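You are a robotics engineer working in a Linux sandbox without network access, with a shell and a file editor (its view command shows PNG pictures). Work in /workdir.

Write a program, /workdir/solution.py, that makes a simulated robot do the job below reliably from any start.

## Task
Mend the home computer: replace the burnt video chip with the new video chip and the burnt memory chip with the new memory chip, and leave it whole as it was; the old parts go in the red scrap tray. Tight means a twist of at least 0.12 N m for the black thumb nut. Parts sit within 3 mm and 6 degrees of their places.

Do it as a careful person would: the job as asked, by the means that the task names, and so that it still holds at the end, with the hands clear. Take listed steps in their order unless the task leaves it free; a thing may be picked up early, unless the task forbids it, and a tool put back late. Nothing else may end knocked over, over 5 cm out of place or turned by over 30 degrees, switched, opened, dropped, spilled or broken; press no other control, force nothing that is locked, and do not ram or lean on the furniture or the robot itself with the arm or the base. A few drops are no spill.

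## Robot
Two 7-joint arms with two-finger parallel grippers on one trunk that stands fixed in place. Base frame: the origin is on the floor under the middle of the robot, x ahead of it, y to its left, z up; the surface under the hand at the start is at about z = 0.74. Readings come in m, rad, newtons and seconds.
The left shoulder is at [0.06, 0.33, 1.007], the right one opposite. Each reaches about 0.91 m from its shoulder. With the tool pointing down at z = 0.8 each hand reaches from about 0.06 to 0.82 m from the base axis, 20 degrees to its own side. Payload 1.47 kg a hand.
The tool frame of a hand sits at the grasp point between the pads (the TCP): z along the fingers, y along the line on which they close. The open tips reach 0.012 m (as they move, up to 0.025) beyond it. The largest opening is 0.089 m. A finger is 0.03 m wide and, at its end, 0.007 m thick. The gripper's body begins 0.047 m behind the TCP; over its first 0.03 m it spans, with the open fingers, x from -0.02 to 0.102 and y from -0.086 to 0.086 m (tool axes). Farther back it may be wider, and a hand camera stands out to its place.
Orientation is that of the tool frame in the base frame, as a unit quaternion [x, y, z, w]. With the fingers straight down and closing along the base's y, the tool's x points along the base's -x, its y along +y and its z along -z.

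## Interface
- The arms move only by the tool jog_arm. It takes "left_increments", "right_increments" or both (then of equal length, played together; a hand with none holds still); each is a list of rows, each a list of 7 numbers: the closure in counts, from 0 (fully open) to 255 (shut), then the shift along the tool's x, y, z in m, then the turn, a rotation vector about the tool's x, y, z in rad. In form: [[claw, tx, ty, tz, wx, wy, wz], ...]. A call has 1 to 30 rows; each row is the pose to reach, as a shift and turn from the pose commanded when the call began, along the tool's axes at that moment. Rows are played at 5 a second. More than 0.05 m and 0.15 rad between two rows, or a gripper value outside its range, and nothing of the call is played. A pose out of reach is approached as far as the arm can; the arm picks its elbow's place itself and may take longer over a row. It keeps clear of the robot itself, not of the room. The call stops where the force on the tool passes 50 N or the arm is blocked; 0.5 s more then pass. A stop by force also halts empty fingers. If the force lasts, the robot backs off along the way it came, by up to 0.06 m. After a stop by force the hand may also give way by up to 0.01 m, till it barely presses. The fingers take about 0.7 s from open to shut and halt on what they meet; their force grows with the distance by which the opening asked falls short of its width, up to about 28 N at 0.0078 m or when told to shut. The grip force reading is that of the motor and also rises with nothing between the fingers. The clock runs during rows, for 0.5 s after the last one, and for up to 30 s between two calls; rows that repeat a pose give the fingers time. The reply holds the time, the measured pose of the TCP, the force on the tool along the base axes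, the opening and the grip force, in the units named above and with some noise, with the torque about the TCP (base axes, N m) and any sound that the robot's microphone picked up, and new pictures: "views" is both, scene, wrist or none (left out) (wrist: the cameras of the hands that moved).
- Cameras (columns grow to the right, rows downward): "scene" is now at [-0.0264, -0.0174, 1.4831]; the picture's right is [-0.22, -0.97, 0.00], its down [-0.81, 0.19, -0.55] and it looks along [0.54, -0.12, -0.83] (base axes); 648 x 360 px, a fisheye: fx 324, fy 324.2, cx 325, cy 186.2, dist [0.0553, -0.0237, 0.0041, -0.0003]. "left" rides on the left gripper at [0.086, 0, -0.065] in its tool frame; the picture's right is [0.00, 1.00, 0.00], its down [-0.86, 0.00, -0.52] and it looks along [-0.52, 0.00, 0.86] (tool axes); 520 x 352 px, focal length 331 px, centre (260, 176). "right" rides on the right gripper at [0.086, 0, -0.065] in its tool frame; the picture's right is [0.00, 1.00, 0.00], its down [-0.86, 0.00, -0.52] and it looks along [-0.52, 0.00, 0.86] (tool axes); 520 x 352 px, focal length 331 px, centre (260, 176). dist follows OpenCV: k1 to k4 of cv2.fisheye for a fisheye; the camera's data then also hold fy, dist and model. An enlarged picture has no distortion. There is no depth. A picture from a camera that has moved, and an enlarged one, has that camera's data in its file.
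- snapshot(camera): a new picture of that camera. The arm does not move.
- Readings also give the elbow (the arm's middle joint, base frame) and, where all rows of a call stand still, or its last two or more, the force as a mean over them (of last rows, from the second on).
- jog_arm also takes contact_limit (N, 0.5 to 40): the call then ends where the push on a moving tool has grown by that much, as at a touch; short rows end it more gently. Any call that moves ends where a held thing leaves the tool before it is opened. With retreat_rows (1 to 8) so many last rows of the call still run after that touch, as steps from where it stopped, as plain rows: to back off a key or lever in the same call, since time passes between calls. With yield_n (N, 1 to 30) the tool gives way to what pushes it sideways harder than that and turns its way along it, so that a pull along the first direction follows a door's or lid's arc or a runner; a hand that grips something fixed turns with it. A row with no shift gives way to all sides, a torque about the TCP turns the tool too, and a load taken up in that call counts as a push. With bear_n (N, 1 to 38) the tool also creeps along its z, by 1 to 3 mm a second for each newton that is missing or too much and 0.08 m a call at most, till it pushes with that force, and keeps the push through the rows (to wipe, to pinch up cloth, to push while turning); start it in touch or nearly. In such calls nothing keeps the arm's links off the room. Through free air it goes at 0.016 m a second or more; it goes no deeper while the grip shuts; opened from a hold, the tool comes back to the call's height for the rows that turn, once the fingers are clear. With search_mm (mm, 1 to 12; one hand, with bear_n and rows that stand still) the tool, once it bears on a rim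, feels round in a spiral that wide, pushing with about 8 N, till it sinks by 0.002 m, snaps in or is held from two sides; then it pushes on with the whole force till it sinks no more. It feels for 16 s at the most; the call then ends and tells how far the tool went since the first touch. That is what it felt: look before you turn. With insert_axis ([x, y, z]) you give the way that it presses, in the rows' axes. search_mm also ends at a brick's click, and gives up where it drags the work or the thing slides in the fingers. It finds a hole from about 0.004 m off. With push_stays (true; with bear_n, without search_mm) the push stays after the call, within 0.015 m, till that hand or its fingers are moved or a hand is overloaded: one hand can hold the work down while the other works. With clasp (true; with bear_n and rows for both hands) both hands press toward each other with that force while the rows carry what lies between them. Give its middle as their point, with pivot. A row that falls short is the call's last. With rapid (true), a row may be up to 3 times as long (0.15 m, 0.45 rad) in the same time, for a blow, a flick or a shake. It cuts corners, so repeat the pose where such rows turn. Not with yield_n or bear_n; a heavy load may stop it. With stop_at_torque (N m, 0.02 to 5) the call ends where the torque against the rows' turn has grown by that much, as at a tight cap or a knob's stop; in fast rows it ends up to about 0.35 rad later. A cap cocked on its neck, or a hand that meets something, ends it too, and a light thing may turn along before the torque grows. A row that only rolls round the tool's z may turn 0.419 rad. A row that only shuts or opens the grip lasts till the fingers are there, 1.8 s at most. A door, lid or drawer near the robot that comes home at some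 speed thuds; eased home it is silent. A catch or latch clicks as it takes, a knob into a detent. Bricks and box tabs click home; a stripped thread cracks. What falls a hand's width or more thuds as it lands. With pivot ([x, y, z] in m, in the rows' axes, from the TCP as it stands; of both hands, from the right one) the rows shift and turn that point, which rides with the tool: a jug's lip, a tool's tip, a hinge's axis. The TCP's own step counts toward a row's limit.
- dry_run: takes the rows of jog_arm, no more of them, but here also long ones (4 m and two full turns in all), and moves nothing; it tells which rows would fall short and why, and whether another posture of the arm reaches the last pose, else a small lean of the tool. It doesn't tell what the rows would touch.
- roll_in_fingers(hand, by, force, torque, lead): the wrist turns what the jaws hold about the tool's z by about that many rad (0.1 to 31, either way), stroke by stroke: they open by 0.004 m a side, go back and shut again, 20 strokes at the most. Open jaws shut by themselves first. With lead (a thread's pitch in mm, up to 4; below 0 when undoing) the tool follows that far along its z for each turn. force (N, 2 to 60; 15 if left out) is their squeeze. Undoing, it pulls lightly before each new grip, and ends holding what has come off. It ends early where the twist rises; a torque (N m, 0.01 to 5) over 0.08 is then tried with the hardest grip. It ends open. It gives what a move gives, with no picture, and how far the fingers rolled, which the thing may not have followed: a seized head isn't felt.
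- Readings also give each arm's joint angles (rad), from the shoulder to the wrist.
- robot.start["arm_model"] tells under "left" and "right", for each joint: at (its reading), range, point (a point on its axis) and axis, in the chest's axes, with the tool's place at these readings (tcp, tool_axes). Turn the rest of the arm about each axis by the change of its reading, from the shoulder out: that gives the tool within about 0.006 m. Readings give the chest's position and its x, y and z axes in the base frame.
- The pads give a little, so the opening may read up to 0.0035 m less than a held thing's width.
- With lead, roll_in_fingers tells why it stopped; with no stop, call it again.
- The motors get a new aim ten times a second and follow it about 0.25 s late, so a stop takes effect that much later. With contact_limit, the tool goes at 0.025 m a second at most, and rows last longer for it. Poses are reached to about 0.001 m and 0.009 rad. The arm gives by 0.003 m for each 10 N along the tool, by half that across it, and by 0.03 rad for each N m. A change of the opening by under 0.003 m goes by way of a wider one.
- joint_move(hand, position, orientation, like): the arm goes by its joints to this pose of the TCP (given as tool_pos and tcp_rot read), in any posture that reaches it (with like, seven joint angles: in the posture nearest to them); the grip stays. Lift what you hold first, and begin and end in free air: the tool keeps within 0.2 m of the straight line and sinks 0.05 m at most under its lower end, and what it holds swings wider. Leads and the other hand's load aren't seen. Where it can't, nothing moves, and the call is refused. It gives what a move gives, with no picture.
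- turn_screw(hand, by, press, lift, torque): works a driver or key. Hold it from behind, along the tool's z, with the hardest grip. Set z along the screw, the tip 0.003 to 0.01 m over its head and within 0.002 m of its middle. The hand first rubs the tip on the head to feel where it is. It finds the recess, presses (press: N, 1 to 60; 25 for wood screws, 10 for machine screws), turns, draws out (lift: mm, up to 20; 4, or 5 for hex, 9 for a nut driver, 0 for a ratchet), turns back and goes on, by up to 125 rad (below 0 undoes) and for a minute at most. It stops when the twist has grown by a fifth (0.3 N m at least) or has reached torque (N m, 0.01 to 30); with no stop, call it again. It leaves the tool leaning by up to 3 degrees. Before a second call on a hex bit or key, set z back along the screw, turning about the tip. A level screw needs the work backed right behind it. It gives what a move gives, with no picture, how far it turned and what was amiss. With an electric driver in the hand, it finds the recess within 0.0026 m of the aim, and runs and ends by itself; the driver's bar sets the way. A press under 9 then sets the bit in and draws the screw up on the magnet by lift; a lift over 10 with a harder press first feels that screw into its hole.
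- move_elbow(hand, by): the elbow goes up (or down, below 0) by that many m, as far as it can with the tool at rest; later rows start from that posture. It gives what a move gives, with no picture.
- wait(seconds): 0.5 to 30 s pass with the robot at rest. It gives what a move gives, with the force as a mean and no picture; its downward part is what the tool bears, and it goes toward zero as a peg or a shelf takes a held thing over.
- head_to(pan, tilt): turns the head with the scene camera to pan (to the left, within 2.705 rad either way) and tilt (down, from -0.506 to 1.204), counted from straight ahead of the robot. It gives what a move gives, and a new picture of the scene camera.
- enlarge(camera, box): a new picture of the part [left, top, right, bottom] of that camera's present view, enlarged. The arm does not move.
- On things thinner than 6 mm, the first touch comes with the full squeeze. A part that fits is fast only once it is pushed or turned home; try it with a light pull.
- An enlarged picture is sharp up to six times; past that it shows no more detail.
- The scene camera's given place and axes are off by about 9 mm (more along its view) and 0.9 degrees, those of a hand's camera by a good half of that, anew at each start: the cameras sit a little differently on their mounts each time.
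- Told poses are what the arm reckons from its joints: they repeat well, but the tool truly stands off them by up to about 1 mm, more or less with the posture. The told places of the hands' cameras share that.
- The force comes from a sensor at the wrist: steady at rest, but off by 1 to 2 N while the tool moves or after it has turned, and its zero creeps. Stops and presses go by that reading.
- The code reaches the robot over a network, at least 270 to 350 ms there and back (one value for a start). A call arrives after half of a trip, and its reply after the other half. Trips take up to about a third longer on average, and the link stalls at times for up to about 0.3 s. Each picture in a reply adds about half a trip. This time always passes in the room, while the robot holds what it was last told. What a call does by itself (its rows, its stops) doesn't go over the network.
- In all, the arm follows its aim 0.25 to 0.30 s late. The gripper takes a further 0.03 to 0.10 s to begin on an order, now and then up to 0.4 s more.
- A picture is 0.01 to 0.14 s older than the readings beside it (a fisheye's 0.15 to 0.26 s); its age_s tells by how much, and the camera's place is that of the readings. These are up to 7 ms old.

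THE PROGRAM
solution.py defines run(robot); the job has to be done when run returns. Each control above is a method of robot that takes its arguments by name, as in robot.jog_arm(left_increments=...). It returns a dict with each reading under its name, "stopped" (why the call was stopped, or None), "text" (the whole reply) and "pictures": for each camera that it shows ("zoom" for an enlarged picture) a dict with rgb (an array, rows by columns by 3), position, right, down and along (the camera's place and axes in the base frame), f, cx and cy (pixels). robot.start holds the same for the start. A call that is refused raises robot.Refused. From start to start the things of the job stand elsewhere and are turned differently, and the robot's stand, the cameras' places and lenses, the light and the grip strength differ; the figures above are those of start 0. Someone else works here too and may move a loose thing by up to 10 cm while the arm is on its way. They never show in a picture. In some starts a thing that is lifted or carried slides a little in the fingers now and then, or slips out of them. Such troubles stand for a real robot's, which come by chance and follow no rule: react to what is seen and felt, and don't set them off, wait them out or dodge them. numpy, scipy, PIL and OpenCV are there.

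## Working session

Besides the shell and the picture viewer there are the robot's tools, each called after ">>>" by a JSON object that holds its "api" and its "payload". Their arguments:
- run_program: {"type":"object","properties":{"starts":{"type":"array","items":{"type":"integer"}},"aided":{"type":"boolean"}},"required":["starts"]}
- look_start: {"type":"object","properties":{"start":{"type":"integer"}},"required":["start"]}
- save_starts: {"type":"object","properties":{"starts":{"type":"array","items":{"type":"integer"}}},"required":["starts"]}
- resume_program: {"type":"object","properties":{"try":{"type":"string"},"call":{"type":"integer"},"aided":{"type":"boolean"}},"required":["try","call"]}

Start 0 reads:
t: 0.0
left_tool_pos: [0.3555, 0.1646, 1.1068]
left_tcp_rot: [-0.001, 1.0, 0.0, 0.0]
left_force: [0.0, 0.0, 0.0]
left_moment: [0.0, 0.0, 0.0]
left_opening: 0.0889
left_gripper_force: 0.0
left_joint angles: [0.92, -0.489, -0.3, 2.077, -0.14, 1.534, -2.482]
left_elbow: [0.016, 0.414, 1.289]
right_tool_pos: [0.4211, -0.1923, 1.0794]
right_tcp_rot: [0.0, 1.0, 0.0, 0.001]
right_force: [0.0, 0.0, 0.0]
right_moment: [0.0, 0.0, 0.0]
right_opening: 0.0889
right_gripper_force: 0.0
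right_joint angles: [1.424, -0.511, -0.813, 2.021, -0.365, 1.494, -2.435]
right_elbow: [0.081, -0.446, 1.28]
chest position: [-0.0003, 0.0, 1.0069]
chest axes: [[1.0, 0.0004, 0.0], [-0.0004, 1.0, 0.0], [0.0, 0.0, 1.0]]
head pan, tilt: [-0.227, 0.986]
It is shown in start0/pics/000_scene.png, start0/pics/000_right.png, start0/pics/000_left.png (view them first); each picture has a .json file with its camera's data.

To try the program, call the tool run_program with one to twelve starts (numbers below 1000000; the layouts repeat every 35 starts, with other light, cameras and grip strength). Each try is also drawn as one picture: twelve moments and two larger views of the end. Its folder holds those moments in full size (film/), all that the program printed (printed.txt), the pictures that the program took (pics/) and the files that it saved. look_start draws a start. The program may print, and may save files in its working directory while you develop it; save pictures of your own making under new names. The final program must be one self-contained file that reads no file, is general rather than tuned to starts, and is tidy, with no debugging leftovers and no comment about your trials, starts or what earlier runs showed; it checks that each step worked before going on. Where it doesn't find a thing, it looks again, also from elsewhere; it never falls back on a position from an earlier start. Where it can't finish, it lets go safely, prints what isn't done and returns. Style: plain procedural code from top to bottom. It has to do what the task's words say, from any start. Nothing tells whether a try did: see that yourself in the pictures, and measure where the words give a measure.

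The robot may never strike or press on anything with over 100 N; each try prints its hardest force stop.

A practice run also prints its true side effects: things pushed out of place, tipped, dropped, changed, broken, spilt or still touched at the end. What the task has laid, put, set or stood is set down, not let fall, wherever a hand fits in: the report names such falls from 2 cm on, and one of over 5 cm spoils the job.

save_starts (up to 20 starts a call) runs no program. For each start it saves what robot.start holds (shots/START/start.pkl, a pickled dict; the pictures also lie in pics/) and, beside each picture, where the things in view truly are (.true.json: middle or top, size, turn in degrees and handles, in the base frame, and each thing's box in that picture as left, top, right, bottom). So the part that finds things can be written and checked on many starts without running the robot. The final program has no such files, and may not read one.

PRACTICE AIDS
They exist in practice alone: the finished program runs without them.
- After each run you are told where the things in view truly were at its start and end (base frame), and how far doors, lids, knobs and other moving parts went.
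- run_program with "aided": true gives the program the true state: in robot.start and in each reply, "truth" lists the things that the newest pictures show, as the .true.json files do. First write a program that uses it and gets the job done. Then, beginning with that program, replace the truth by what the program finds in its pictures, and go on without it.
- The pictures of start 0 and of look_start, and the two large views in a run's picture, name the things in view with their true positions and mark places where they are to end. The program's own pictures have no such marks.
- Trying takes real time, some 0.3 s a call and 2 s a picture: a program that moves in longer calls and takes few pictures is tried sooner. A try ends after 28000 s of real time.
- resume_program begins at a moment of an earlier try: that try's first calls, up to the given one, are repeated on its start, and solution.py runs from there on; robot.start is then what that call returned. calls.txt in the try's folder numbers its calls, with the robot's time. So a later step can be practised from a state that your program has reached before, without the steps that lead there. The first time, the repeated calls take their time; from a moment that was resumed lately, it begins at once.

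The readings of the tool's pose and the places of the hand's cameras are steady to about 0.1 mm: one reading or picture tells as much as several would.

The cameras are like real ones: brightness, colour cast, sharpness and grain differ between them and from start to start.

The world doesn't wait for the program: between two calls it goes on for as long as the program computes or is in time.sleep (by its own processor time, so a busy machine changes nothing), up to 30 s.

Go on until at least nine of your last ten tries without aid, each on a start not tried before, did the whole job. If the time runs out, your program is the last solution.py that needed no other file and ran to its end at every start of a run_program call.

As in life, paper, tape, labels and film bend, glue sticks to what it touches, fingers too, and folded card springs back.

```bash
cd /workdir; ls -laR . | head -50; cat start0/pics/*.json; nproc; python3 -V
```

```text
.:
total 16
drwxr-xr-x  4 agent agent 4096 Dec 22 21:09 .
drwxr-xr-x 22 root  root  4096 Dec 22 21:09 ..
drwxr-xr-x  2 agent agent 4096 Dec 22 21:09 pics
drwxr-xr-x  3 agent agent 4096 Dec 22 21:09 start0

./pics:
total 8
drwxr-xr-x 2 agent agent 4096 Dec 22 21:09 .
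drwxr-xr-x 4 agent agent 4096 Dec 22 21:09 ..

./start0:
total 12
drwxr-xr-x 3 agent agent 4096 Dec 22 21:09 .
drwxr-xr-x 4 agent agent 4096 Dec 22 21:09 ..
drwxr-xr-x 2 agent agent 4096 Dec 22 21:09 pics

./start0/pics:
total 756
drwxr-xr-x 2 agent agent   4096 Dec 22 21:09 .
drwxr-xr-x 3 agent agent   4096 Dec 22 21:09 ..
-rw-r--r-- 1 agent agent    194 Jan  1  1970 000_left.json
-rw-r--r-- 1 agent agent 209263 Jan  1  1970 000_left.png
-rw-r--r-- 1 agent agent    197 Jan  1  1970 000_right.json
-rw-r--r-- 1 agent agent 245834 Jan  1  1970 000_right.png
-rw-r--r-- 1 agent agent    276 Jan  1  1970 000_scene.json
-rw-r--r-- 1 agent agent 290480 Jan  1  1970 000_scene.png
{"position": [0.2681, 0.1637, 1.1705], "right": [-0.0009, 1.0, 0.0007], "down": [0.8548, 0.0004, 0.5189], "along": [0.5189, 0.0011, -0.8548], "f": 330.6, "cx": 260.0, "cy": 176.0, "age_s": 0.04}{"position": [0.3345, -0.1917, 1.1443], "right": [-0.0001, 1.0, 0.0008], "down": [0.8544, -0.0003, 0.5195], "along": [0.5195, 0.0007, -0.8544], "f": 330.6, "cx": 260.0, "cy": 176.0, "age_s": 0.041}{"position": [-0.0264, -0.0174, 1.4831], "right": [-0.2249, -0.9744, 0.0], "down": [-0.8126, 0.1875, -0.5518], "along": [0.5377, -0.1241, -0.834], "f": 324.0, "cx": 325.0, "cy": 186.2, "fy": 324.2, "dist": [0.0553, -0.0237, 0.0041, -0.0003], "model": "fisheye", "age_s": 0.19}2
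Python 3.13.15
```

View /workdir/start0/pics/000_scene.png

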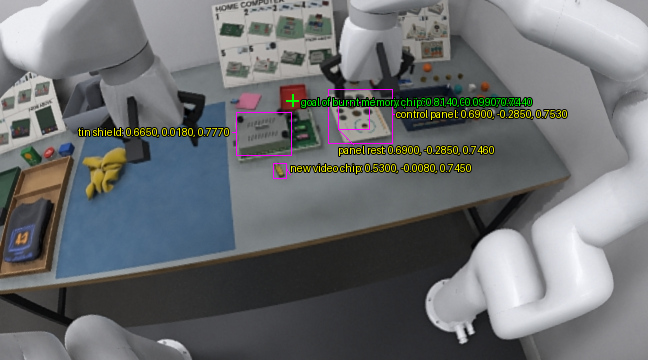

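View /workdir/start0/pics/000_right.png

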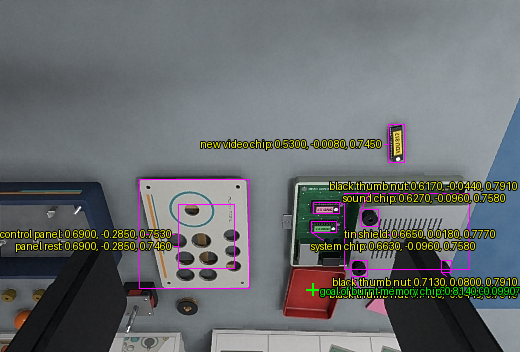

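View /workdir/start0/pics/000_left.png

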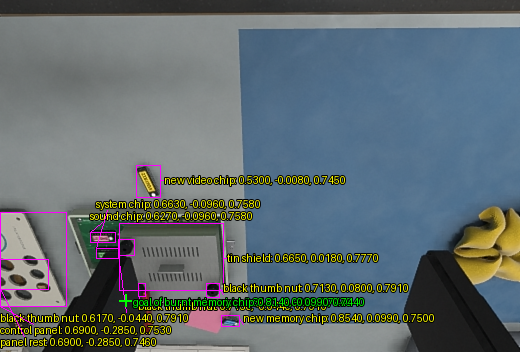

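>>> {"api": "save_starts", "payload": {"starts": [0,1,2,3,4,5,6,7,8,9,10,11,12,13,14,15,16,17,18,19]}}

```text
shots/0: start.pkl, pics/000_scene.true.json, pics/000_right.true.json, pics/000_left.true.json
shots/1: start.pkl, pics/000_scene.true.json, pics/000_right.true.json, pics/000_left.true.json
shots/2: start.pkl, pics/000_scene.true.json, pics/000_right.true.json, pics/000_left.true.json
shots/3: start.pkl, pics/000_scene.true.json, pics/000_right.true.json, pics/000_left.true.json
shots/4: start.pkl, pics/000_scene.true.json, pics/000_right.true.json, pics/000_left.true.json
shots/5: start.pkl, pics/000_scene.true.json, pics/000_right.true.json, pics/000_left.true.json
shots/6: start.pkl, pics/000_scene.true.json, pics/000_right.true.json, pics/000_left.true.json
shots/7: start.pkl, pics/000_scene.true.json, pics/000_right.true.json, pics/000_left.true.json
shots/8: start.pkl, pics/000_scene.true.json, pics/000_right.true.json, pics/000_left.true.json
shots/9: start.pkl, pics/000_scene.true.json, pics/000_right.true.json, pics/000_left.true.json
shots/10: start.pkl, pics/000_scene.true.json, pics/000_right.true.json, pics/000_left.true.json
shots/11: start.pkl, pics/000_scene.true.json, pics/000_right.true.json, pics/000_left.true.json
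shots/12: start.pkl, pics/000_scene.true.json, pics/000_right.true.json, pics/000_left.true.json
shots/13: start.pkl, pics/000_scene.true.json, pics/000_right.true.json, pics/000_left.true.json
shots/14: start.pkl, pics/000_scene.true.json, pics/000_right.true.json, pics/000_left.true.json
shots/15: start.pkl, pics/000_scene.true.json, pics/000_right.true.json, pics/000_left.true.json
shots/16: start.pkl, pics/000_scene.true.json, pics/000_right.true.json, pics/000_left.true.json
shots/17: start.pkl, pics/000_scene.true.json, pics/000_right.true.json, pics/000_left.true.json
shots/18: start.pkl, pics/000_scene.true.json, pics/000_right.true.json, pics/000_left.true.json
shots/19: start.pkl, pics/000_scene.true.json, pics/000_right.true.json, pics/000_left.true.json
```

```bash
cd /workdir; ls shots/0 shots/0/pics; cat shots/0/pics/*.true.json; python3 -c "
import pickle
s=pickle.load(open('shots/0/start.pkl','rb'))
for k,v in s.items():
    if k=='pictures':
        for c,p in v.items(): print(c,{a:(b if a!='rgb' else b.shape) for a,b in p.items()})
    else: print(k,v)
"; python3 -c "import cv2,scipy,numpy;print(cv2.__version__,scipy.__version__,numpy.__version__)"; pip list 2>/dev/null; free -g
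```

```text
shots/0:
pics
start.pkl

shots/0/pics:
000_left.json
000_left.png
000_left.true.json
000_right.json
000_right.png
000_right.true.json
000_scene.json
000_scene.png
000_scene.true.json
{"time_s": 0.0, "things": [{"name": "tin shield", "centre": [0.665, 0.018, 0.777], "size": [0.148, 0.12, 0.048], "yaw": -90.0, "tilt": 0, "foot_top_z": [0.752, 0.801], "box": [119, 223, 223, 290]}, {"name": "new video chip", "centre": [0.53, -0.008, 0.745], "size": [0.051, 0.016, 0.009], "yaw": -166.0, "tilt": 0, "foot_top_z": [0.74, 0.749], "box": [136, 165, 160, 197]}, {"name": "new memory chip", "centre": [0.854, 0.099, 0.75], "size": [0.036, 0.016, 0.009], "yaw": -134.0, "tilt": 19, "foot_top_z": [0.74, 0.761], "box": [221, 315, 239, 326]}, {"name": "sound chip", "centre": [0.627, -0.096, 0.758], "size": [0.036, 0.016, 0.009], "yaw": -90.0, "tilt": 0, "foot_top_z": [0.753, 0.762], "box": [90, 232, 115, 242]}, {"name": "system chip", "centre": [0.663, -0.096, 0.758], "size": [0.036, 0.016, 0.009], "yaw": -90.0, "tilt": 0, "foot_top_z": [0.753, 0.762], "box": [96, 248, 118, 258]}, {"name": "black thumb nut", "centre": [0.713, 0.08, 0.791], "size": [0.02, 0.02, 0.016], "yaw": -90.0, "tilt": 0, "foot_top_z": [0.783, 0.799], "box": [206, 283, 219, 297]}, {"name": "black thumb nut", "centre": [0.713, -0.044, 0.791], "size": [0.02, 0.02, 0.016], "yaw": -90.0, "tilt": 0, "foot_top_z": [0.783, 0.799], "box": [138, 283, 145, 296]}, {"name": "black thumb nut", "centre": [0.617, -0.044, 0.791], "size": [0.02, 0.02, 0.016], "yaw": -90.0, "tilt": 0, "foot_top_z": [0.783, 0.799], "box": [118, 239, 134, 255]}, {"name": "scrap", "top": [0.814, -0.099, 0.744], "size": [0.119, 0.084], "yaw": -6.0}, {"name": "control panel", "centre": [0.69, -0.285, 0.753], "size": [0.22, 0.15, 0.003], "yaw": 0.0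, "tilt": 0, "foot_top_z": [0.752, 0.755], "box": [0, 212, 66, 306]}, {"name": "panel rest", "centre": [0.69, -0.285, 0.746], "size": [0.132, 0.1, 0.012], "yaw": 0.0, "tilt": 0, "foot_top_z": [0.74, 0.752], "box": [0, 259, 48, 289]}]}{"time_s": 0.0, "things": [{"name": "tin shield", "centre": [0.665, 0.018, 0.777], "size": [0.148, 0.12, 0.048], "yaw": -90.0, "tilt": 0, "foot_top_z": [0.752, 0.801], "box": [344, 193, 469, 269]}, {"name": "new video chip", "centre": [0.53, -0.008, 0.745], "size": [0.051, 0.016, 0.009], "yaw": -166.0, "tilt": 0, "foot_top_z": [0.74, 0.749], "box": [388, 124, 404, 162]}, {"name": "new memory chip", "centre": [0.854, 0.099, 0.75], "size": [0.036, 0.016, 0.009], "yaw": -134.0, "tilt": 19, "foot_top_z": [0.74, 0.761]}, {"name": "sound chip", "centre": [0.627, -0.096, 0.758], "size": [0.036, 0.016, 0.009], "yaw": -90.0, "tilt": 0, "foot_top_z": [0.753, 0.762], "box": [313, 202, 339, 213]}, {"name": "system chip", "centre": [0.663, -0.096, 0.758], "size": [0.036, 0.016, 0.009], "yaw": -90.0, "tilt": 0, "foot_top_z": [0.753, 0.762], "box": [311, 221, 336, 232]}, {"name": "black thumb nut", "centre": [0.713, 0.08, 0.791], "size": [0.02, 0.02, 0.016], "yaw": -90.0, "tilt": 0, "foot_top_z": [0.783, 0.799], "box": [441, 260, 451, 272]}, {"name": "black thumb nut", "centre": [0.713, -0.044, 0.791], "size": [0.02, 0.02, 0.016], "yaw": -90.0, "tilt": 0, "foot_top_z": [0.783, 0.799], "box": [351, 260, 367, 276]}, {"name": "black thumb nut", "centre": [0.617, -0.044, 0.791], "size": [0.02, 0.02, 0.016], "yaw": -90.0, "tilt": 0, "foot_top_z": [0.783, 0.799], "box": [361, 209, 378, 226]}, {"name": "scrap", "top": [0.814, -0.099, 0.744], "size": [0.119, 0.084], "yaw": -6.0}, {"name": "control panel", "centre": [0.69, -0.285, 0.753], "size": [0.22, 0.15, 0.003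], "yaw": 0.0, "tilt": 0, "foot_top_z": [0.752, 0.755], "box": [139, 179, 249, 288]}, {"name": "panel rest", "centre": [0.69, -0.285, 0.746], "size": [0.132, 0.1, 0.012], "yaw": 0.0, "tilt": 0, "foot_top_z": [0.74, 0.752], "box": [178, 204, 234, 268]}]}{"time_s": 0.0, "things": [{"name": "tin shield", "centre": [0.665, 0.018, 0.777], "size": [0.148, 0.12, 0.048], "yaw": -90.0, "tilt": 0, "foot_top_z": [0.752, 0.801], "box": [236, 112, 291, 155]}, {"name": "new video chip", "centre": [0.53, -0.008, 0.745], "size": [0.051, 0.016, 0.009], "yaw": -166.0, "tilt": 0, "foot_top_z": [0.74, 0.749], "box": [273, 163, 286, 178]}, {"name": "new memory chip", "centre": [0.854, 0.099, 0.75], "size": [0.036, 0.016, 0.009], "yaw": -134.0, "tilt": 19, "foot_top_z": [0.74, 0.761]}, {"name": "sound chip", "centre": [0.627, -0.096, 0.758], "size": [0.036, 0.016, 0.009], "yaw": -90.0, "tilt": 0, "foot_top_z": [0.753, 0.762]}, {"name": "system chip", "centre": [0.663, -0.096, 0.758], "size": [0.036, 0.016, 0.009], "yaw": -90.0, "tilt": 0, "foot_top_z": [0.753, 0.762]}, {"name": "black thumb nut", "centre": [0.713, 0.08, 0.791], "size": [0.02, 0.02, 0.016], "yaw": -90.0, "tilt": 0, "foot_top_z": [0.783, 0.799]}, {"name": "black thumb nut", "centre": [0.713, -0.044, 0.791], "size": [0.02, 0.02, 0.016], "yaw": -90.0, "tilt": 0, "foot_top_z": [0.783, 0.799]}, {"name": "black thumb nut", "centre": [0.617, -0.044, 0.791], "size": [0.02, 0.02, 0.016], "yaw": -90.0, "tilt": 0, "foot_top_z": [0.783, 0.799]}, {"name": "scrap", "top": [0.814, -0.099, 0.744], "size": [0.119, 0.084], "yaw": -6.0}, {"name": "control panel", "centre": [0.69, -0.285, 0.753], "size": [0.22, 0.15, 0.003], "yaw": 0.0, "tilt": 0, "foot_top_z": [0.752, 0.755], "box": [328, 89, 392, 143]}, {"name": "panel rest", "centre": [0.69, -0.285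, 0.746], "size": [0.132, 0.1, 0.012], "yaw": 0.0, "tilt": 0, "foot_top_z": [0.74, 0.752], "box": [338, 102, 369, 129]}]}stopped None
text t: 0.0
left_tool_pos: [0.3555, 0.1646, 1.1068]
left_tcp_rot: [-0.001, 1.0, 0.0, 0.0]
left_force: [0.0, 0.0, 0.0]
left_moment: [0.0, 0.0, 0.0]
left_opening: 0.0889
left_gripper_force: 0.0
left_joint angles: [0.92, -0.489, -0.3, 2.077, -0.14, 1.534, -2.482]
left_elbow: [0.016, 0.414, 1.289]
right_tool_pos: [0.4211, -0.1923, 1.0794]
right_tcp_rot: [0.0, 1.0, 0.0, 0.001]
right_force: [0.0, 0.0, 0.0]
right_moment: [0.0, 0.0, 0.0]
right_opening: 0.0889
right_gripper_force: 0.0
right_joint angles: [1.424, -0.511, -0.813, 2.021, -0.365, 1.494, -2.435]
right_elbow: [0.081, -0.446, 1.28]
chest position: [-0.0003, 0.0, 1.0069]
chest axes: [[1.0, 0.0004, 0.0], [-0.0004, 1.0, 0.0], [0.0, 0.0, 1.0]]
head pan, tilt: [-0.227, 0.986]
t 0.0
left_tool_pos [0.3555, 0.1646, 1.1068]
left_tcp_rot [-0.001, 1.0, 0.0, 0.0]
left_force [0.0, 0.0, 0.0]
left_moment [0.0, 0.0, 0.0]
left_opening 0.0889
left_gripper_force 0.0
left_joint angles [0.92, -0.489, -0.3, 2.077, -0.14, 1.534, -2.482]
left_elbow [0.016, 0.414, 1.289]
right_tool_pos [0.4211, -0.1923, 1.0794]
right_tcp_rot [0.0, 1.0, 0.0, 0.001]
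right_force [0.0, 0.0, 0.0]
right_moment [0.0, 0.0, 0.0]
right_opening 0.0889
right_gripper_force 0.0
right_joint angles [1.424, -0.511, -0.813, 2.021, -0.365, 1.494, -2.435]
right_elbow [0.081, -0.446, 1.28]
chest position [-0.0003, 0.0, 1.0069]
chest axes [[1.0, 0.0004, 0.0], [-0.0004, 1.0, 0.0], [0.0, 0.0, 1.0]]
head pan, tilt [-0.227, 0.986]
scene {'position': array([-0.0264, -0.0174,  1.4831]), 'right': array([-0.2249, -0.9744,  0.    ]), 'down': array([-0.8126,  0.1875, -0.5518]), 'along': array([ 0.5377, -0.1241, -0.834 ]), 'f': 324.0, 'cx': 325.0, 'cy': 186.2, 'fy': 324.2, 'dist': array([ 0.0553, -0.0237,  0.0041, -0.0003]), 'model': 'fisheye', 'age_s': 0.19, 'rgb': (360, 648, 3)}
right {'position': array([ 0.3345, -0.1917,  1.1443]), 'right': array([-1.e-04,  1.e+00,  8.e-04]), 'down': array([ 8.544e-01, -3.000e-04,  5.195e-01]), 'along': array([ 5.195e-01,  7.000e-04, -8.544e-01]), 'f': 330.6, 'cx': 260.0, 'cy': 176.0, 'age_s': 0.041, 'rgb': (352, 520, 3)}
left {'position': array([0.2681, 0.1637, 1.1705]), 'right': array([-9.e-04,  1.e+00,  7.e-04]), 'down': array([8.548e-01, 4.000e-04, 5.189e-01]), 'along': array([ 0.5189,  0.0011, -0.8548]), 'f': 330.6, 'cx': 260.0, 'cy': 176.0, 'age_s': 0.04, 'rgb': (352, 520, 3)}
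arm_model {'left': {'at': [0.91961, -0.48869, -0.2995, 2.07712, -0.13945, 1.53432, -2.48221], 'range': [[-3.05433, 3.05433], [-2.02458, 2.05949], [-3.05433, 3.05433], [-0.05236, 3.15905], [-3.05433, 3.05433], [-1.65806, 3.10669], [-3.05433, 3.05433]], 'point': [[0.06, 0.33, 0.0], [0.06, 0.33, 0.0], [-0.0234, 0.4394, 0.2587], [0.0158, 0.4136, 0.2823], [0.2953, 0.2109, 0.3466], [0.2953, 0.2109, 0.3466], [0.3555, 0.1644, 0.2497]], 'axis': [[0.0, 0.0, -1.0], [0.7954, 0.6061, 0.0], [0.2845, -0.3734, -0.883], [0.602, 0.7864, -0.1385], [-0.7904, 0.6115, 0.036], [0.6119, 0.7909, 0.0003], [-0.0006, 0.0, 1.0]], 'slides': [False, False, False, False, False, False, False], 'tcp': [0.3555, 0.1644, 0.0999], 'tool_axes': [[-1.0, -0.001, -0.0006], [-0.001, 1.0, 0.0], [0.0006, 0.0, -1.0]]}, 'right': {'at': [1.42332, -0.51156, -0.81332, 2.02092, -0.36547, 1.49313, -2.43421], 'range': [[-3.05433, 3.05433], [-2.02458, 2.05949], [-3.05433, 3.05433], [-0.05236, 3.15905], [-3.05433, 3.05433], [-1.65806, 3.10669], [-3.05433, 3.05433]], 'point': [[0.06, -0.33, 0.0], [0.06, -0.33, 0.0], [0.0389, -0.4719, 0.2555], [0.0813, -0.4464, 0.2731], [0.363, -0.2418, 0.3191], [0.363, -0.2418, 0.3191], [0.4208, -0.1924, 0.2222]], 'axis': [[0.0, 0.0, 1.0], [-0.9891, 0.1469, 0.0], [-0.0719, -0.4842, 0.872], [-0.5865, 0.7277, 0.3557], [0.7577, 0.6481, -0.0766], [-0.6501, 0.7599, -0.0007], [0.0012, 0.0001, -1.0]], 'slides': [False, False, False, False, False, False, False], 'tcp': [0.421, -0.1924, 0.0724], 'tool_axes': [[-1.0, -0.0003, -0.0012], [-0.0003, 1.0, 0.0001], [0.0012, 0.0001, -1.0]]}}
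4.12.0 1.16.1 2.3.5
               total        used        free      shared  buff/cache   available
Mem:               3           0           3           0           0           3
Swap:              0           0           0
```

```bash
cd /workdir; mkdir -p tmp; python3 -c "
import pickle,numpy as np,cv2
ims=[pickle.load(open(f'shots/{i}/start.pkl','rb'))['pictures']['scene']['rgb'] for i in range(12)]
im=np.vstack([np.hstack(ims[i*3:i*3+3]) for i in range(4)])
cv2.imwrite('tmp/a.png',im[:,:,::-1])
"
```

```text
(no output)
```

View /workdir/tmp/a.png

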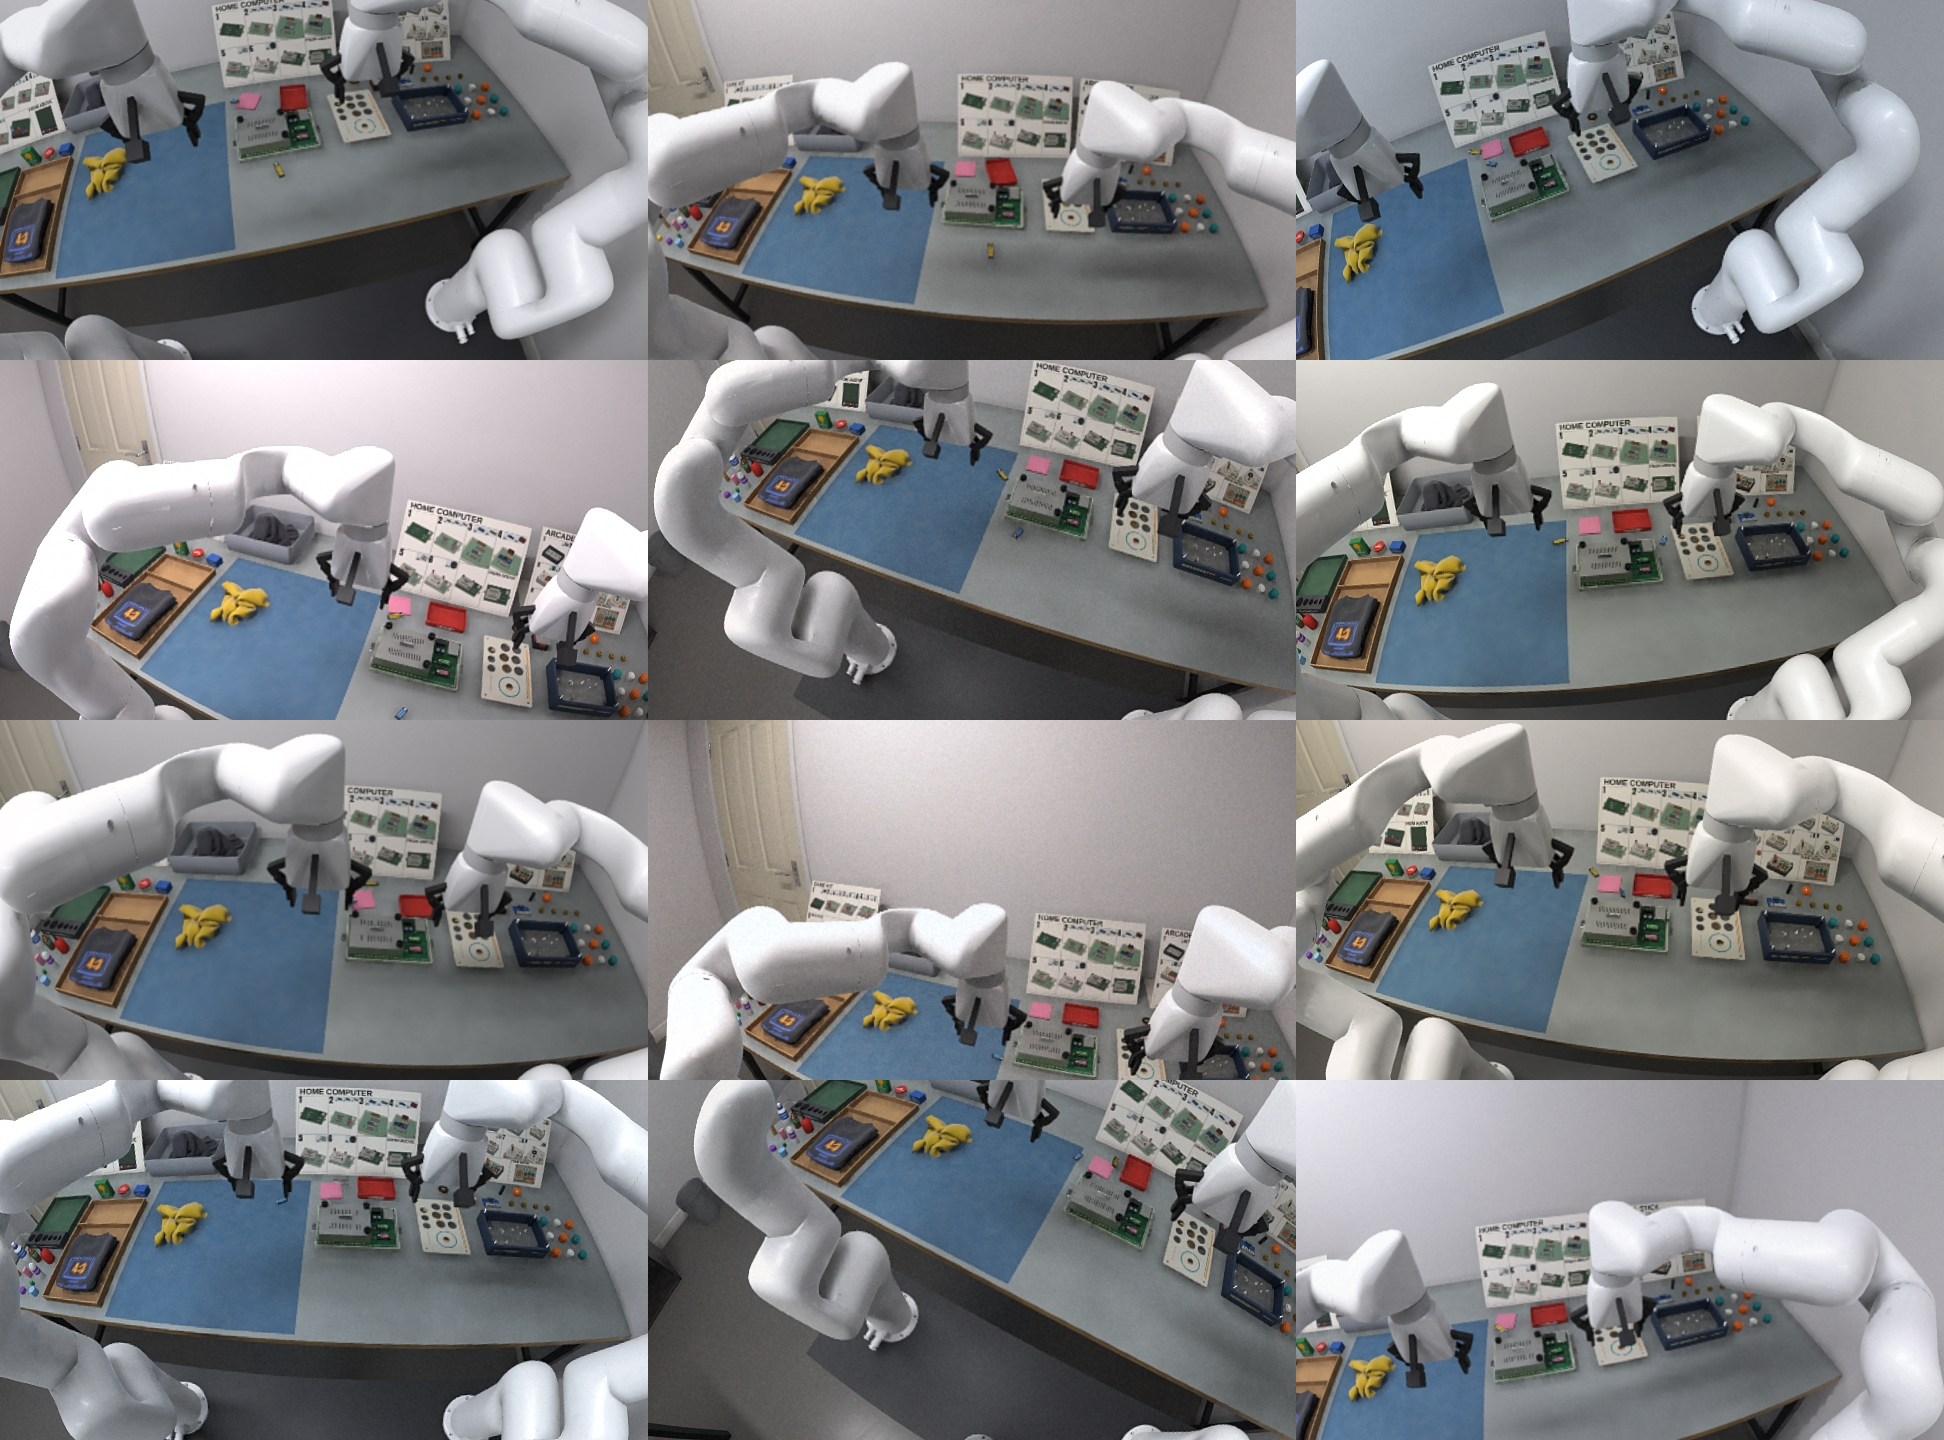

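>>> {"api": "save_starts", "payload": {"starts": [20,21,22,23,24,25,26,27,28,29,30,31,32,33,34,35,36,37,38,39]}}

```text
shots/20: start.pkl, pics/000_scene.true.json, pics/000_right.true.json, pics/000_left.true.json
shots/21: start.pkl, pics/000_scene.true.json, pics/000_right.true.json, pics/000_left.true.json
shots/22: start.pkl, pics/000_scene.true.json, pics/000_right.true.json, pics/000_left.true.json
shots/23: start.pkl, pics/000_scene.true.json, pics/000_right.true.json, pics/000_left.true.json
shots/24: start.pkl, pics/000_scene.true.json, pics/000_right.true.json, pics/000_left.true.json
shots/25: start.pkl, pics/000_scene.true.json, pics/000_right.true.json, pics/000_left.true.json
shots/26: start.pkl, pics/000_scene.true.json, pics/000_right.true.json, pics/000_left.true.json
shots/27: start.pkl, pics/000_scene.true.json, pics/000_right.true.json, pics/000_left.true.json
shots/28: start.pkl, pics/000_scene.true.json, pics/000_right.true.json, pics/000_left.true.json
shots/29: start.pkl, pics/000_scene.true.json, pics/000_right.true.json, pics/000_left.true.json
shots/30: start.pkl, pics/000_scene.true.json, pics/000_right.true.json, pics/000_left.true.json
shots/31: start.pkl, pics/000_scene.true.json, pics/000_right.true.json, pics/000_left.true.json
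shots/32: start.pkl, pics/000_scene.true.json, pics/000_right.true.json, pics/000_left.true.json
shots/33: start.pkl, pics/000_scene.true.json, pics/000_right.true.json, pics/000_left.true.json
shots/34: start.pkl, pics/000_scene.true.json, pics/000_right.true.json, pics/000_left.true.json
shots/35: start.pkl, pics/000_scene.true.json, pics/000_right.true.json, pics/000_left.true.json
shots/36: start.pkl, pics/000_scene.true.json, pics/000_right.true.json, pics/000_left.true.json
shots/37: start.pkl, pics/000_scene.true.json, pics/000_right.true.json, pics/000_left.true.json
shots/38: start.pkl, pics/000_scene.true.json, pics/000_right.true.json, pics/000_left.true.json
shots/39: start.pkl, pics/000_scene.true.json, pics/000_right.true.json, pics/000_left.true.json
```

```bash
cd /workdir; cat > tab.py <<'E'
import json,glob,pickle
for i in range(40):
    d={}
    for f in glob.glob(f'shots/{i}/pics/*.true.json'):
        for t in json.load(open(f))['things']:
            d[(t['name'],tuple(t.get('centre',t.get('top'))))]=t
    s=pickle.load(open(f'shots/{i}/start.pkl','rb'))
    out=[]
    for n in ['tin shield','new video chip','new memory chip','scrap']:
        for (a,c),t in d.items():
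            if a==n: out.append(f"{n[:5] if n[:3]!='new' else n[4:7]} {c[0]:.3f} {c[1]:6.3f} {c[2]:.3f} y{t['yaw']:5.0f} t{t.get('tilt',0):3}")
    print(f'{i:2}',' | '.join(out), s['chest position'][2], sorted(set(a for a,c in d)-{'tin shield','new video chip','new memory chip','scrap','sound chip','system chip','black thumb nut','control panel','panel rest'}))
E
python3 tab.py
```

```text
 0 tin s 0.665  0.018 0.777 y  -90 t  0 | vid 0.530 -0.008 0.745 y -166 t  0 | mem 0.854  0.099 0.750 y -134 t 19 | scrap 0.814 -0.099 0.744 y   -6 t  0 1.0069 []
 1 tin s 0.665  0.068 0.777 y  -90 t  0 | vid 0.501  0.001 0.745 y -175 t  0 | mem 0.735  0.258 0.745 y  -81 t  0 | scrap 0.824 -0.019 0.744 y   15 t  0 1.0069 []
 2 tin s 0.615  0.018 0.777 y  -90 t  0 | vid 0.834  0.099 0.748 y -119 t 24 | mem 0.753  0.054 0.745 y -127 t  0 | scrap 0.790 -0.085 0.744 y  -90 t  0 1.0069 []
 3 tin s 0.565  0.018 0.777 y  -90 t  0 | vid 0.696  0.074 0.748 y  123 t 32 | mem 0.385 -0.014 0.745 y  155 t  0 | scrap 0.740 -0.085 0.744 y  -90 t  0 1.0069 ['arcade stick case', 'chip pad', 'dust washer', 'lever unit']
 4 tin s 0.615  0.068 0.777 y  -90 t  0 | vid 0.698  0.203 0.745 y -132 t  0 | mem 0.494  0.096 0.745 y  -22 t  0 | scrap 0.790 -0.035 0.744 y  -90 t  0 1.0069 []
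 5 tin s 0.565 -0.032 0.777 y  -90 t  0 | vid 0.679  0.104 0.745 y  103 t  0 | mem 0.643 -0.226 0.745 y  152 t  0 | scrap 0.740 -0.135 0.744 y  -90 t  0 1.007 ['red scrap tray']
 6 tin s 0.565 -0.082 0.777 y  -90 t  0 | vid 0.797 -0.069 0.745 y  -82 t  0 | mem 0.699 -0.008 0.752 y  112 t 27 | scrap 0.699 -0.223 0.744 y  -86 t  0 1.0071 ['red scrap tray']
 7 tin s 0.665  0.018 0.777 y  -90 t  0 | vid 0.789  0.132 0.745 y   32 t  0 | mem 0.600  0.150 0.745 y   76 t  0 | scrap 0.840 -0.085 0.744 y  -90 t  0 1.0069 []
 8 tin s 0.565  0.118 0.777 y  -90 t  0 | vid 0.788  0.218 0.745 y -140 t  0 | mem 0.697  0.108 0.748 y -164 t 32 | scrap 0.740  0.015 0.744 y  -90 t  0 1.0071 []
 9 tin s 0.615 -0.032 0.777 y  -90 t  0 | vid 0.820 -0.016 0.748 y  -89 t 32 | mem 0.719  0.172 0.745 y  -60 t  0 | scrap 0.790 -0.135 0.744 y  -90 t  0 1.007 []
10 tin s 0.615  0.018 0.777 y  -90 t  0 | vid 0.817  0.023 0.749 y -177 t 22 | mem 0.771  0.138 0.745 y  -14 t  0 | scrap 0.815 -0.053 0.744 y -179 t  0 1.0071 ['yellow cloth']
11 tin s 0.665  0.118 0.777 y  -90 t  0 | vid 0.808  0.184 0.752 y   56 t 24 | mem 0.788  0.312 0.745 y    3 t  0 | scrap 0.840  0.015 0.744 y  -90 t  0 1.0068 []
12 tin s 0.665  0.068 0.777 y  -90 t  0 | vid 0.767 -0.093 0.745 y  -85 t  0 | mem 0.764  0.199 0.745 y  -91 t  0 | scrap 0.840 -0.035 0.744 y  -90 t  0 1.007 []
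13 tin s 0.615  0.018 0.777 y  -90 t  0 | vid 0.709  0.185 0.745 y -149 t  0 | mem 0.830  0.082 0.751 y   12 t 22 | scrap 0.784 -0.069 0.744 y   38 t  0 1.0069 []
14 tin s 0.615  0.018 0.777 y  -90 t  0 | vid 0.694  0.201 0.745 y -136 t  0 | mem 0.699 -0.185 0.745 y -175 t  0 | scrap 0.790 -0.085 0.744 y  -90 t  0 1.0071 []
15 tin s 0.665  0.068 0.777 y  -90 t  0 | vid 0.900  0.196 0.745 y  149 t  0 | mem 0.705  0.281 0.745 y -123 t  0 | scrap 0.838 -0.019 0.744 y -170 t  0 1.0071 []
16 tin s 0.665 -0.032 0.777 y  -90 t  0 | vid 0.741  0.084 0.745 y  152 t  0 | mem 0.534  0.039 0.745 y -134 t  0 | scrap 0.857 -0.113 0.744 y  -16 t  0 1.0071 []
17 tin s 0.565 -0.032 0.777 y  -90 t  0 | vid 0.570  0.102 0.745 y   10 t  0 | mem 0.445 -0.024 0.745 y    2 t  0 | scrap 0.740 -0.135 0.744 y  -90 t  0 1.0071 []
18 tin s 0.615  0.118 0.777 y  -90 t  0 | vid 0.714  0.177 0.745 y   69 t  0 | mem 0.715  0.017 0.745 y -106 t  0 | scrap 0.790  0.015 0.744 y  -90 t  0 1.0071 ['arcade stick case']
19 tin s 0.615 -0.082 0.777 y  -90 t  0 | vid 0.859 -0.006 0.745 y   95 t  0 | mem 0.690  0.045 0.745 y    1 t  0 | scrap 0.790 -0.185 0.744 y  -90 t  0 1.0071 ['yellow cloth']
20 tin s 0.615  0.118 0.777 y  -90 t  0 | vid 0.850  0.154 0.745 y  -53 t  0 | mem 0.719  0.242 0.745 y  107 t  0 | scrap 0.774  0.011 0.744 y   29 t  0 1.007 []
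21 tin s 0.665  0.018 0.777 y  -90 t  0 | vid 0.831  0.094 0.753 y  130 t  0 | mem 0.773 -0.052 0.745 y   94 t  0 | scrap 0.840 -0.085 0.744 y  -90 t  0 1.007 []
22 tin s 0.665  0.118 0.777 y  -90 t  0 | vid 0.723  0.272 0.745 y  -19 t  0 | mem 0.817  0.257 0.745 y  161 t  0 | scrap 0.840  0.015 0.744 y  -90 t  0 1.007 []
23 tin s 0.615  0.068 0.777 y  -90 t  0 | vid 0.786  0.175 0.745 y  164 t  0 | mem 0.596  0.178 0.745 y -107 t  0 | scrap 0.790 -0.035 0.744 y  -90 t  0 1.007 ['chip pad']
24 tin s 0.565 -0.032 0.777 y  -90 t  0 | vid 0.420  0.005 0.745 y  -43 t  0 | mem 0.434 -0.084 0.745 y   33 t  0 | scrap 0.740 -0.135 0.744 y  -90 t  0 1.007 []
25 tin s 0.565 -0.032 0.777 y  -90 t  0 | vid 0.650  0.186 0.745 y  -22 t  0 | mem 0.720  0.083 0.745 y   11 t  0 | scrap 0.724 -0.153 0.744 y  -48 t  0 1.0072 ['chip pad']
26 tin s 0.565 -0.082 0.777 y  -90 t  0 | vid 0.631  0.087 0.745 y  130 t  0 | mem 0.510  0.098 0.745 y -134 t  0 | scrap 0.740 -0.185 0.744 y  -90 t  0 1.007 ['chip pad', 'dust washer', 'lever unit', 'red scrap tray', 'washer stand']
27 tin s 0.565  0.018 0.777 y  -90 t  0 | vid 0.775  0.159 0.745 y  -71 t  0 | mem 0.414 -0.076 0.745 y -164 t  0 | scrap 0.749 -0.072 0.744 y   94 t  0 1.007 ['chip pad']
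28 tin s 0.665  0.068 0.777 y  -90 t  0 | vid 0.798  0.199 0.745 y  144 t  0 | mem 0.804  0.306 0.745 y   67 t  0 | scrap 0.858 -0.023 0.744 y   74 t  0 1.007 []
29 tin s 0.615  0.118 0.777 y  -90 t  0 | vid 0.477  0.156 0.745 y  -63 t  0 | mem 0.701  0.280 0.745 y  -17 t  0 | scrap 0.777  0.011 0.744 y  -34 t  0 1.007 ['arcade stick case', 'chip pad', 'yellow cloth']
30 tin s 0.615  0.068 0.777 y  -90 t  0 | vid 0.573  0.238 0.745 y  -82 t  0 | mem 0.637  0.278 0.745 y -158 t  0 | scrap 0.790 -0.035 0.744 y  -90 t  0 1.007 ['chip pad', 'yellow cloth']
31 tin s 0.565  0.018 0.777 y  -90 t  0 | vid 0.784  0.012 0.745 y -147 t  0 | mem 0.570  0.178 0.745 y  -64 t  0 | scrap 0.740 -0.085 0.744 y  -90 t  0 1.0067 ['arcade stick case', 'dust washer', 'encoder board', 'lever unit', 'washer stand']
32 tin s 0.665 -0.082 0.777 y  -90 t  0 | vid 0.650  0.073 0.745 y  -62 t  0 | mem 0.523 -0.202 0.745 y  -43 t  0 | scrap 0.840 -0.185 0.744 y  -90 t  0 1.0071 []
33 tin s 0.665  0.118 0.777 y  -90 t  0 | vid 0.779  0.220 0.745 y   79 t  0 | mem 0.903  0.222 0.745 y -144 t  0 | scrap 0.840  0.015 0.744 y  -90 t  0 1.0068 []
34 tin s 0.565  0.068 0.777 y  -90 t  0 | vid 0.811  0.080 0.745 y   68 t  0 | mem 0.667  0.169 0.745 y   72 t  0 | scrap 0.722 -0.041 0.744 y   75 t  0 1.007 ['arcade stick case', 'dust washer', 'lever unit', 'red scrap tray', 'washer stand']
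35 tin s 0.665  0.018 0.777 y  -90 t  0 | vid 0.530 -0.008 0.745 y -166 t  0 | mem 0.854  0.099 0.750 y -134 t 19 | scrap 0.814 -0.099 0.744 y   -6 t  0 1.0069 []
36 tin s 0.665  0.068 0.777 y  -90 t  0 | vid 0.501  0.001 0.745 y -175 t  0 | mem 0.735  0.258 0.745 y  -81 t  0 | scrap 0.824 -0.019 0.744 y   15 t  0 1.0071 []
37 tin s 0.615  0.018 0.777 y  -90 t  0 | vid 0.834  0.099 0.748 y -119 t 24 | mem 0.753  0.054 0.745 y -127 t  0 | scrap 0.790 -0.085 0.744 y  -90 t  0 1.0069 []
38 tin s 0.565  0.018 0.777 y  -90 t  0 | vid 0.696  0.074 0.748 y  123 t 32 | mem 0.385 -0.014 0.745 y  155 t  0 | scrap 0.740 -0.085 0.744 y  -90 t  0 1.0071 ['chip pad', 'red scrap tray']
39 tin s 0.615  0.068 0.777 y  -90 t  0 | vid 0.698  0.203 0.745 y -132 t  0 | mem 0.494  0.096 0.745 y  -22 t  0 | scrap 0.790 -0.035 0.744 y  -90 t  0 1.0069 []
```

```bash
cd /workdir; cat > alltruth.py <<'E'
import json,glob
seen={}
for i in range(40):
    d={}
    for f in glob.glob(f'shots/{i}/pics/*.true.json'):
        for t in json.load(open(f))['things']:
            d[(t['name'],tuple(t.get('centre',t.get('top'))))]=t
    sh=[c for (a,c) in d if a=='tin shield'][0]
    for (a,c),t in d.items():
        if a.startswith('new') or a=='scrap': continue
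        k=(a,round(c[0]-sh[0],3),round(c[1]-sh[1],3),c[2])
        seen.setdefault(k,(t,[]))[1].append(i)
for k in sorted(seen): 
    t=dict(seen[k][0]); t.pop('box',None); t.pop('name'); t.pop('centre',None); print(k,t,len(seen[k][1]))
E
python3 alltruth.py
cat > lib0.py <<'E'
import numpy as np, cv2, pickle
from scipy.spatial.transform import Rotation as Rot
S={'claw':{'left':0,'right':0}}
def note(r):
    S['last']=r
    return r
def pose(h):
    r=S['last']
    return np.array(r[h+'_tool_pos']),Rot.from_quat(r[h+'_tcp_rot']).as_matrix()
def down(yaw=0.0,pitch=0.0):
    # yaw about base z; pitch>0 leans the fingers toward the camera side so camera looks more straight down
    return Rot.from_euler('z',yaw).as_matrix()@np.diag([-1.,1,-1])@Rot.from_euler('y',pitch).as_matrix()
def rows_to(h,p,R,claw=None,step=0.04,turn=0.14):
    p0,R0=pose(h)
    if claw is not None: S['claw'][h]=claw
    d=R0.T@(np.array(p)-p0); w=Rot.from_matrix(R0.T@R).as_rotvec()
    n=int(max(1,np.ceil(np.linalg.norm(d)/step),np.ceil(np.linalg.norm(w)/turn)))
    return [[S['claw'][h]]+list(map(float,d*(i+1)/n))+list(map(float,w*(i+1)/n)) for i in range(n)]
def goto(robot,h,p,R,claw=None,step=0.04,turn=0.14,**kw):
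    while True:
        rows=rows_to(h,p,R,claw,step,turn)
        r=note(robot.jog_arm(**{h+'_increments':rows[:30]},**kw))
        if len(rows)<=30 or r['stopped']: break
    p1,R1=pose(h)
    print(h,'goto',np.round(p,4),'err',np.round((p1-p)*1000,1),round(np.degrees(Rot.from_matrix(R1.T@R).magnitude()),2),'F',r[h+'_force'],'open',r[h+'_opening'],r[h+'_gripper_force'],r['stopped'])
    return r
def truth(r,name):
    return [t for t in r['truth'] if t['name']==name]
E
cat lib0.py > solution.py; cat >> solution.py <<'E'
def run(robot):
    note(robot.start)
    print(type(robot.start['truth']), robot.start['truth'])
    print([a for a in dir(robot) if a[0]!='_'])
    r=robot.enlarge(camera='scene',box=[205,0,345,95]); print(r['text']); print({k:(v if k!='rgb' else v.shape) for k,v in r['pictures']['zoom'].items()})
    r=robot.enlarge(camera='scene',box=[205,0,285,50])
    r=robot.enlarge(camera='scene',box=[265,0,345,50])
    r=robot.enlarge(camera='scene',box=[205,40,285,90])
    r=robot.enlarge(camera='scene',box=[265,35,345,85])
    r=robot.enlarge(camera='scene',box=[220,80,330,180])
    r=goto(robot,'left',[0.66,0.0,0.93],down(0,0.55),views='wrist'); print(r['text'])
    r=robot.enlarge(camera='left',box=[130,60,390,236]); print(r['text']);print({k:(v if k!='rgb' else v.shape) for k,v in r['pictures']['zoom'].items()})
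    r=robot.enlarge(camera='left',box=[0,0,520,352]); print(r['text']);print({k:(v if k!='rgb' else v.shape) for k,v in r['pictures']['zoom'].items()})
    r=goto(robot,'left',[0.66,0.02,0.86],down(0,0),views='both')
    r=robot.enlarge(camera='left',box=[0,0,520,352])
    r=goto(robot,'left',[0.53,-0.008,0.79],down(0,0),views='both')
    r=robot.enlarge(camera='left',box=[130,100,390,276])
    r=goto(robot,'left',[0.53,-0.008,0.79],down(-1.4,0),views='both')
    r=robot.enlarge(camera='left',box=[130,100,390,276])
    r=goto(robot,'left',[0.53,-0.008,0.9],down(0,0))
    r=goto(robot,'left',[0.83,0.07,0.83],down(0,0),views='both'); print(r['text'])
    r=robot.enlarge(camera='left',box=[0,0,520,352])
E
```

```text
('arcade stick case', 0.0, -0.548, 0.771) {'size': [0.22, 0.15, 0.063], 'yaw': -90.0, 'tilt': 0, 'foot_top_z': [0.74, 0.803]} 5
('black thumb nut', -0.048, -0.062, 0.791) {'size': [0.02, 0.02, 0.016], 'yaw': -90.0, 'tilt': 0, 'foot_top_z': [0.783, 0.799]} 40
('black thumb nut', 0.048, -0.062, 0.791) {'size': [0.02, 0.02, 0.016], 'yaw': -90.0, 'tilt': 0, 'foot_top_z': [0.783, 0.799]} 39
('black thumb nut', 0.048, 0.062, 0.791) {'size': [0.02, 0.02, 0.016], 'yaw': -90.0, 'tilt': 0, 'foot_top_z': [0.783, 0.799]} 40
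('chip pad', 0.175, 0.037, 0.744) {'size': [0.072, 0.076, 0.008], 'yaw': -90.0, 'tilt': 0, 'foot_top_z': [0.74, 0.748]} 6
('chip pad', 0.185, 0.051, 0.744) {'size': [0.072, 0.076, 0.008], 'yaw': -81.0, 'tilt': 0, 'foot_top_z': [0.74, 0.748]} 2
('control panel', 0.025, -0.303, 0.753) {'size': [0.22, 0.15, 0.003], 'yaw': 0.0, 'tilt': 0, 'foot_top_z': [0.752, 0.755]} 36
('dust washer', 0.195, -0.343, 0.751) {'size': [0.038, 0.038, 0.002], 'yaw': 90.0, 'tilt': 0, 'foot_top_z': [0.75, 0.752]} 4
('encoder board', 0.16, -0.523, 0.745) {'size': [0.066, 0.04, 0.011], 'yaw': -90.0, 'tilt': 0, 'foot_top_z': [0.74, 0.751]} 1
('lever unit', 0.16, -0.423, 0.781) {'size': [0.052, 0.052, 0.083], 'yaw': -90.0, 'tilt': 0, 'foot_top_z': [0.74, 0.823]} 4
('panel rest', 0.025, -0.303, 0.746) {'size': [0.132, 0.1, 0.012], 'yaw': 0.0, 'tilt': 0, 'foot_top_z': [0.74, 0.752]} 33
('red scrap tray', 0.134, -0.141, 0.751) {'size': [0.125, 0.09, 0.022], 'yaw': -86.0, 'tilt': 0, 'foot_top_z': [0.74, 0.762]} 1
('red scrap tray', 0.157, -0.109, 0.751) {'size': [0.125, 0.09, 0.022], 'yaw': 75.0, 'tilt': 0, 'foot_top_z': [0.74, 0.762]} 1
('red scrap tray', 0.175, -0.103, 0.751) {'size': [0.125, 0.09, 0.022], 'yaw': -90.0, 'tilt': 0, 'foot_top_z': [0.74, 0.762]} 3
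('sound chip', -0.038, -0.114, 0.758) {'size': [0.036, 0.016, 0.009], 'yaw': -90.0, 'tilt': 0, 'foot_top_z': [0.753, 0.762]} 40
('system chip', -0.002, -0.114, 0.758) {'size': [0.036, 0.016, 0.009], 'yaw': -90.0, 'tilt': 0, 'foot_top_z': [0.753, 0.762]} 40
('tin shield', 0.0, 0.0, 0.777) {'size': [0.148, 0.12, 0.048], 'yaw': -90.0, 'tilt': 0, 'foot_top_z': [0.752, 0.801]} 40
('washer stand', 0.195, -0.343, 0.747) {'size': [0.034, 0.034, 0.015], 'yaw': 90.0, 'tilt': 0, 'foot_top_z': [0.74, 0.755]} 3
('yellow cloth', -0.002, 0.537, 0.76) {'corners': [[0.509, 0.598, 0.75], [0.572, 0.5, 0.759], [0.666, 0.466, 0.741], [0.674, 0.636, 0.741]], 'top_z': 0.797, 'own_corners': [[0.509, 0.598, 0.75], [0.551, 0.516, 0.741], [0.666, 0.466, 0.741], [0.635, 0.623, 0.742]], 'lies_open': 0.23} 4
```

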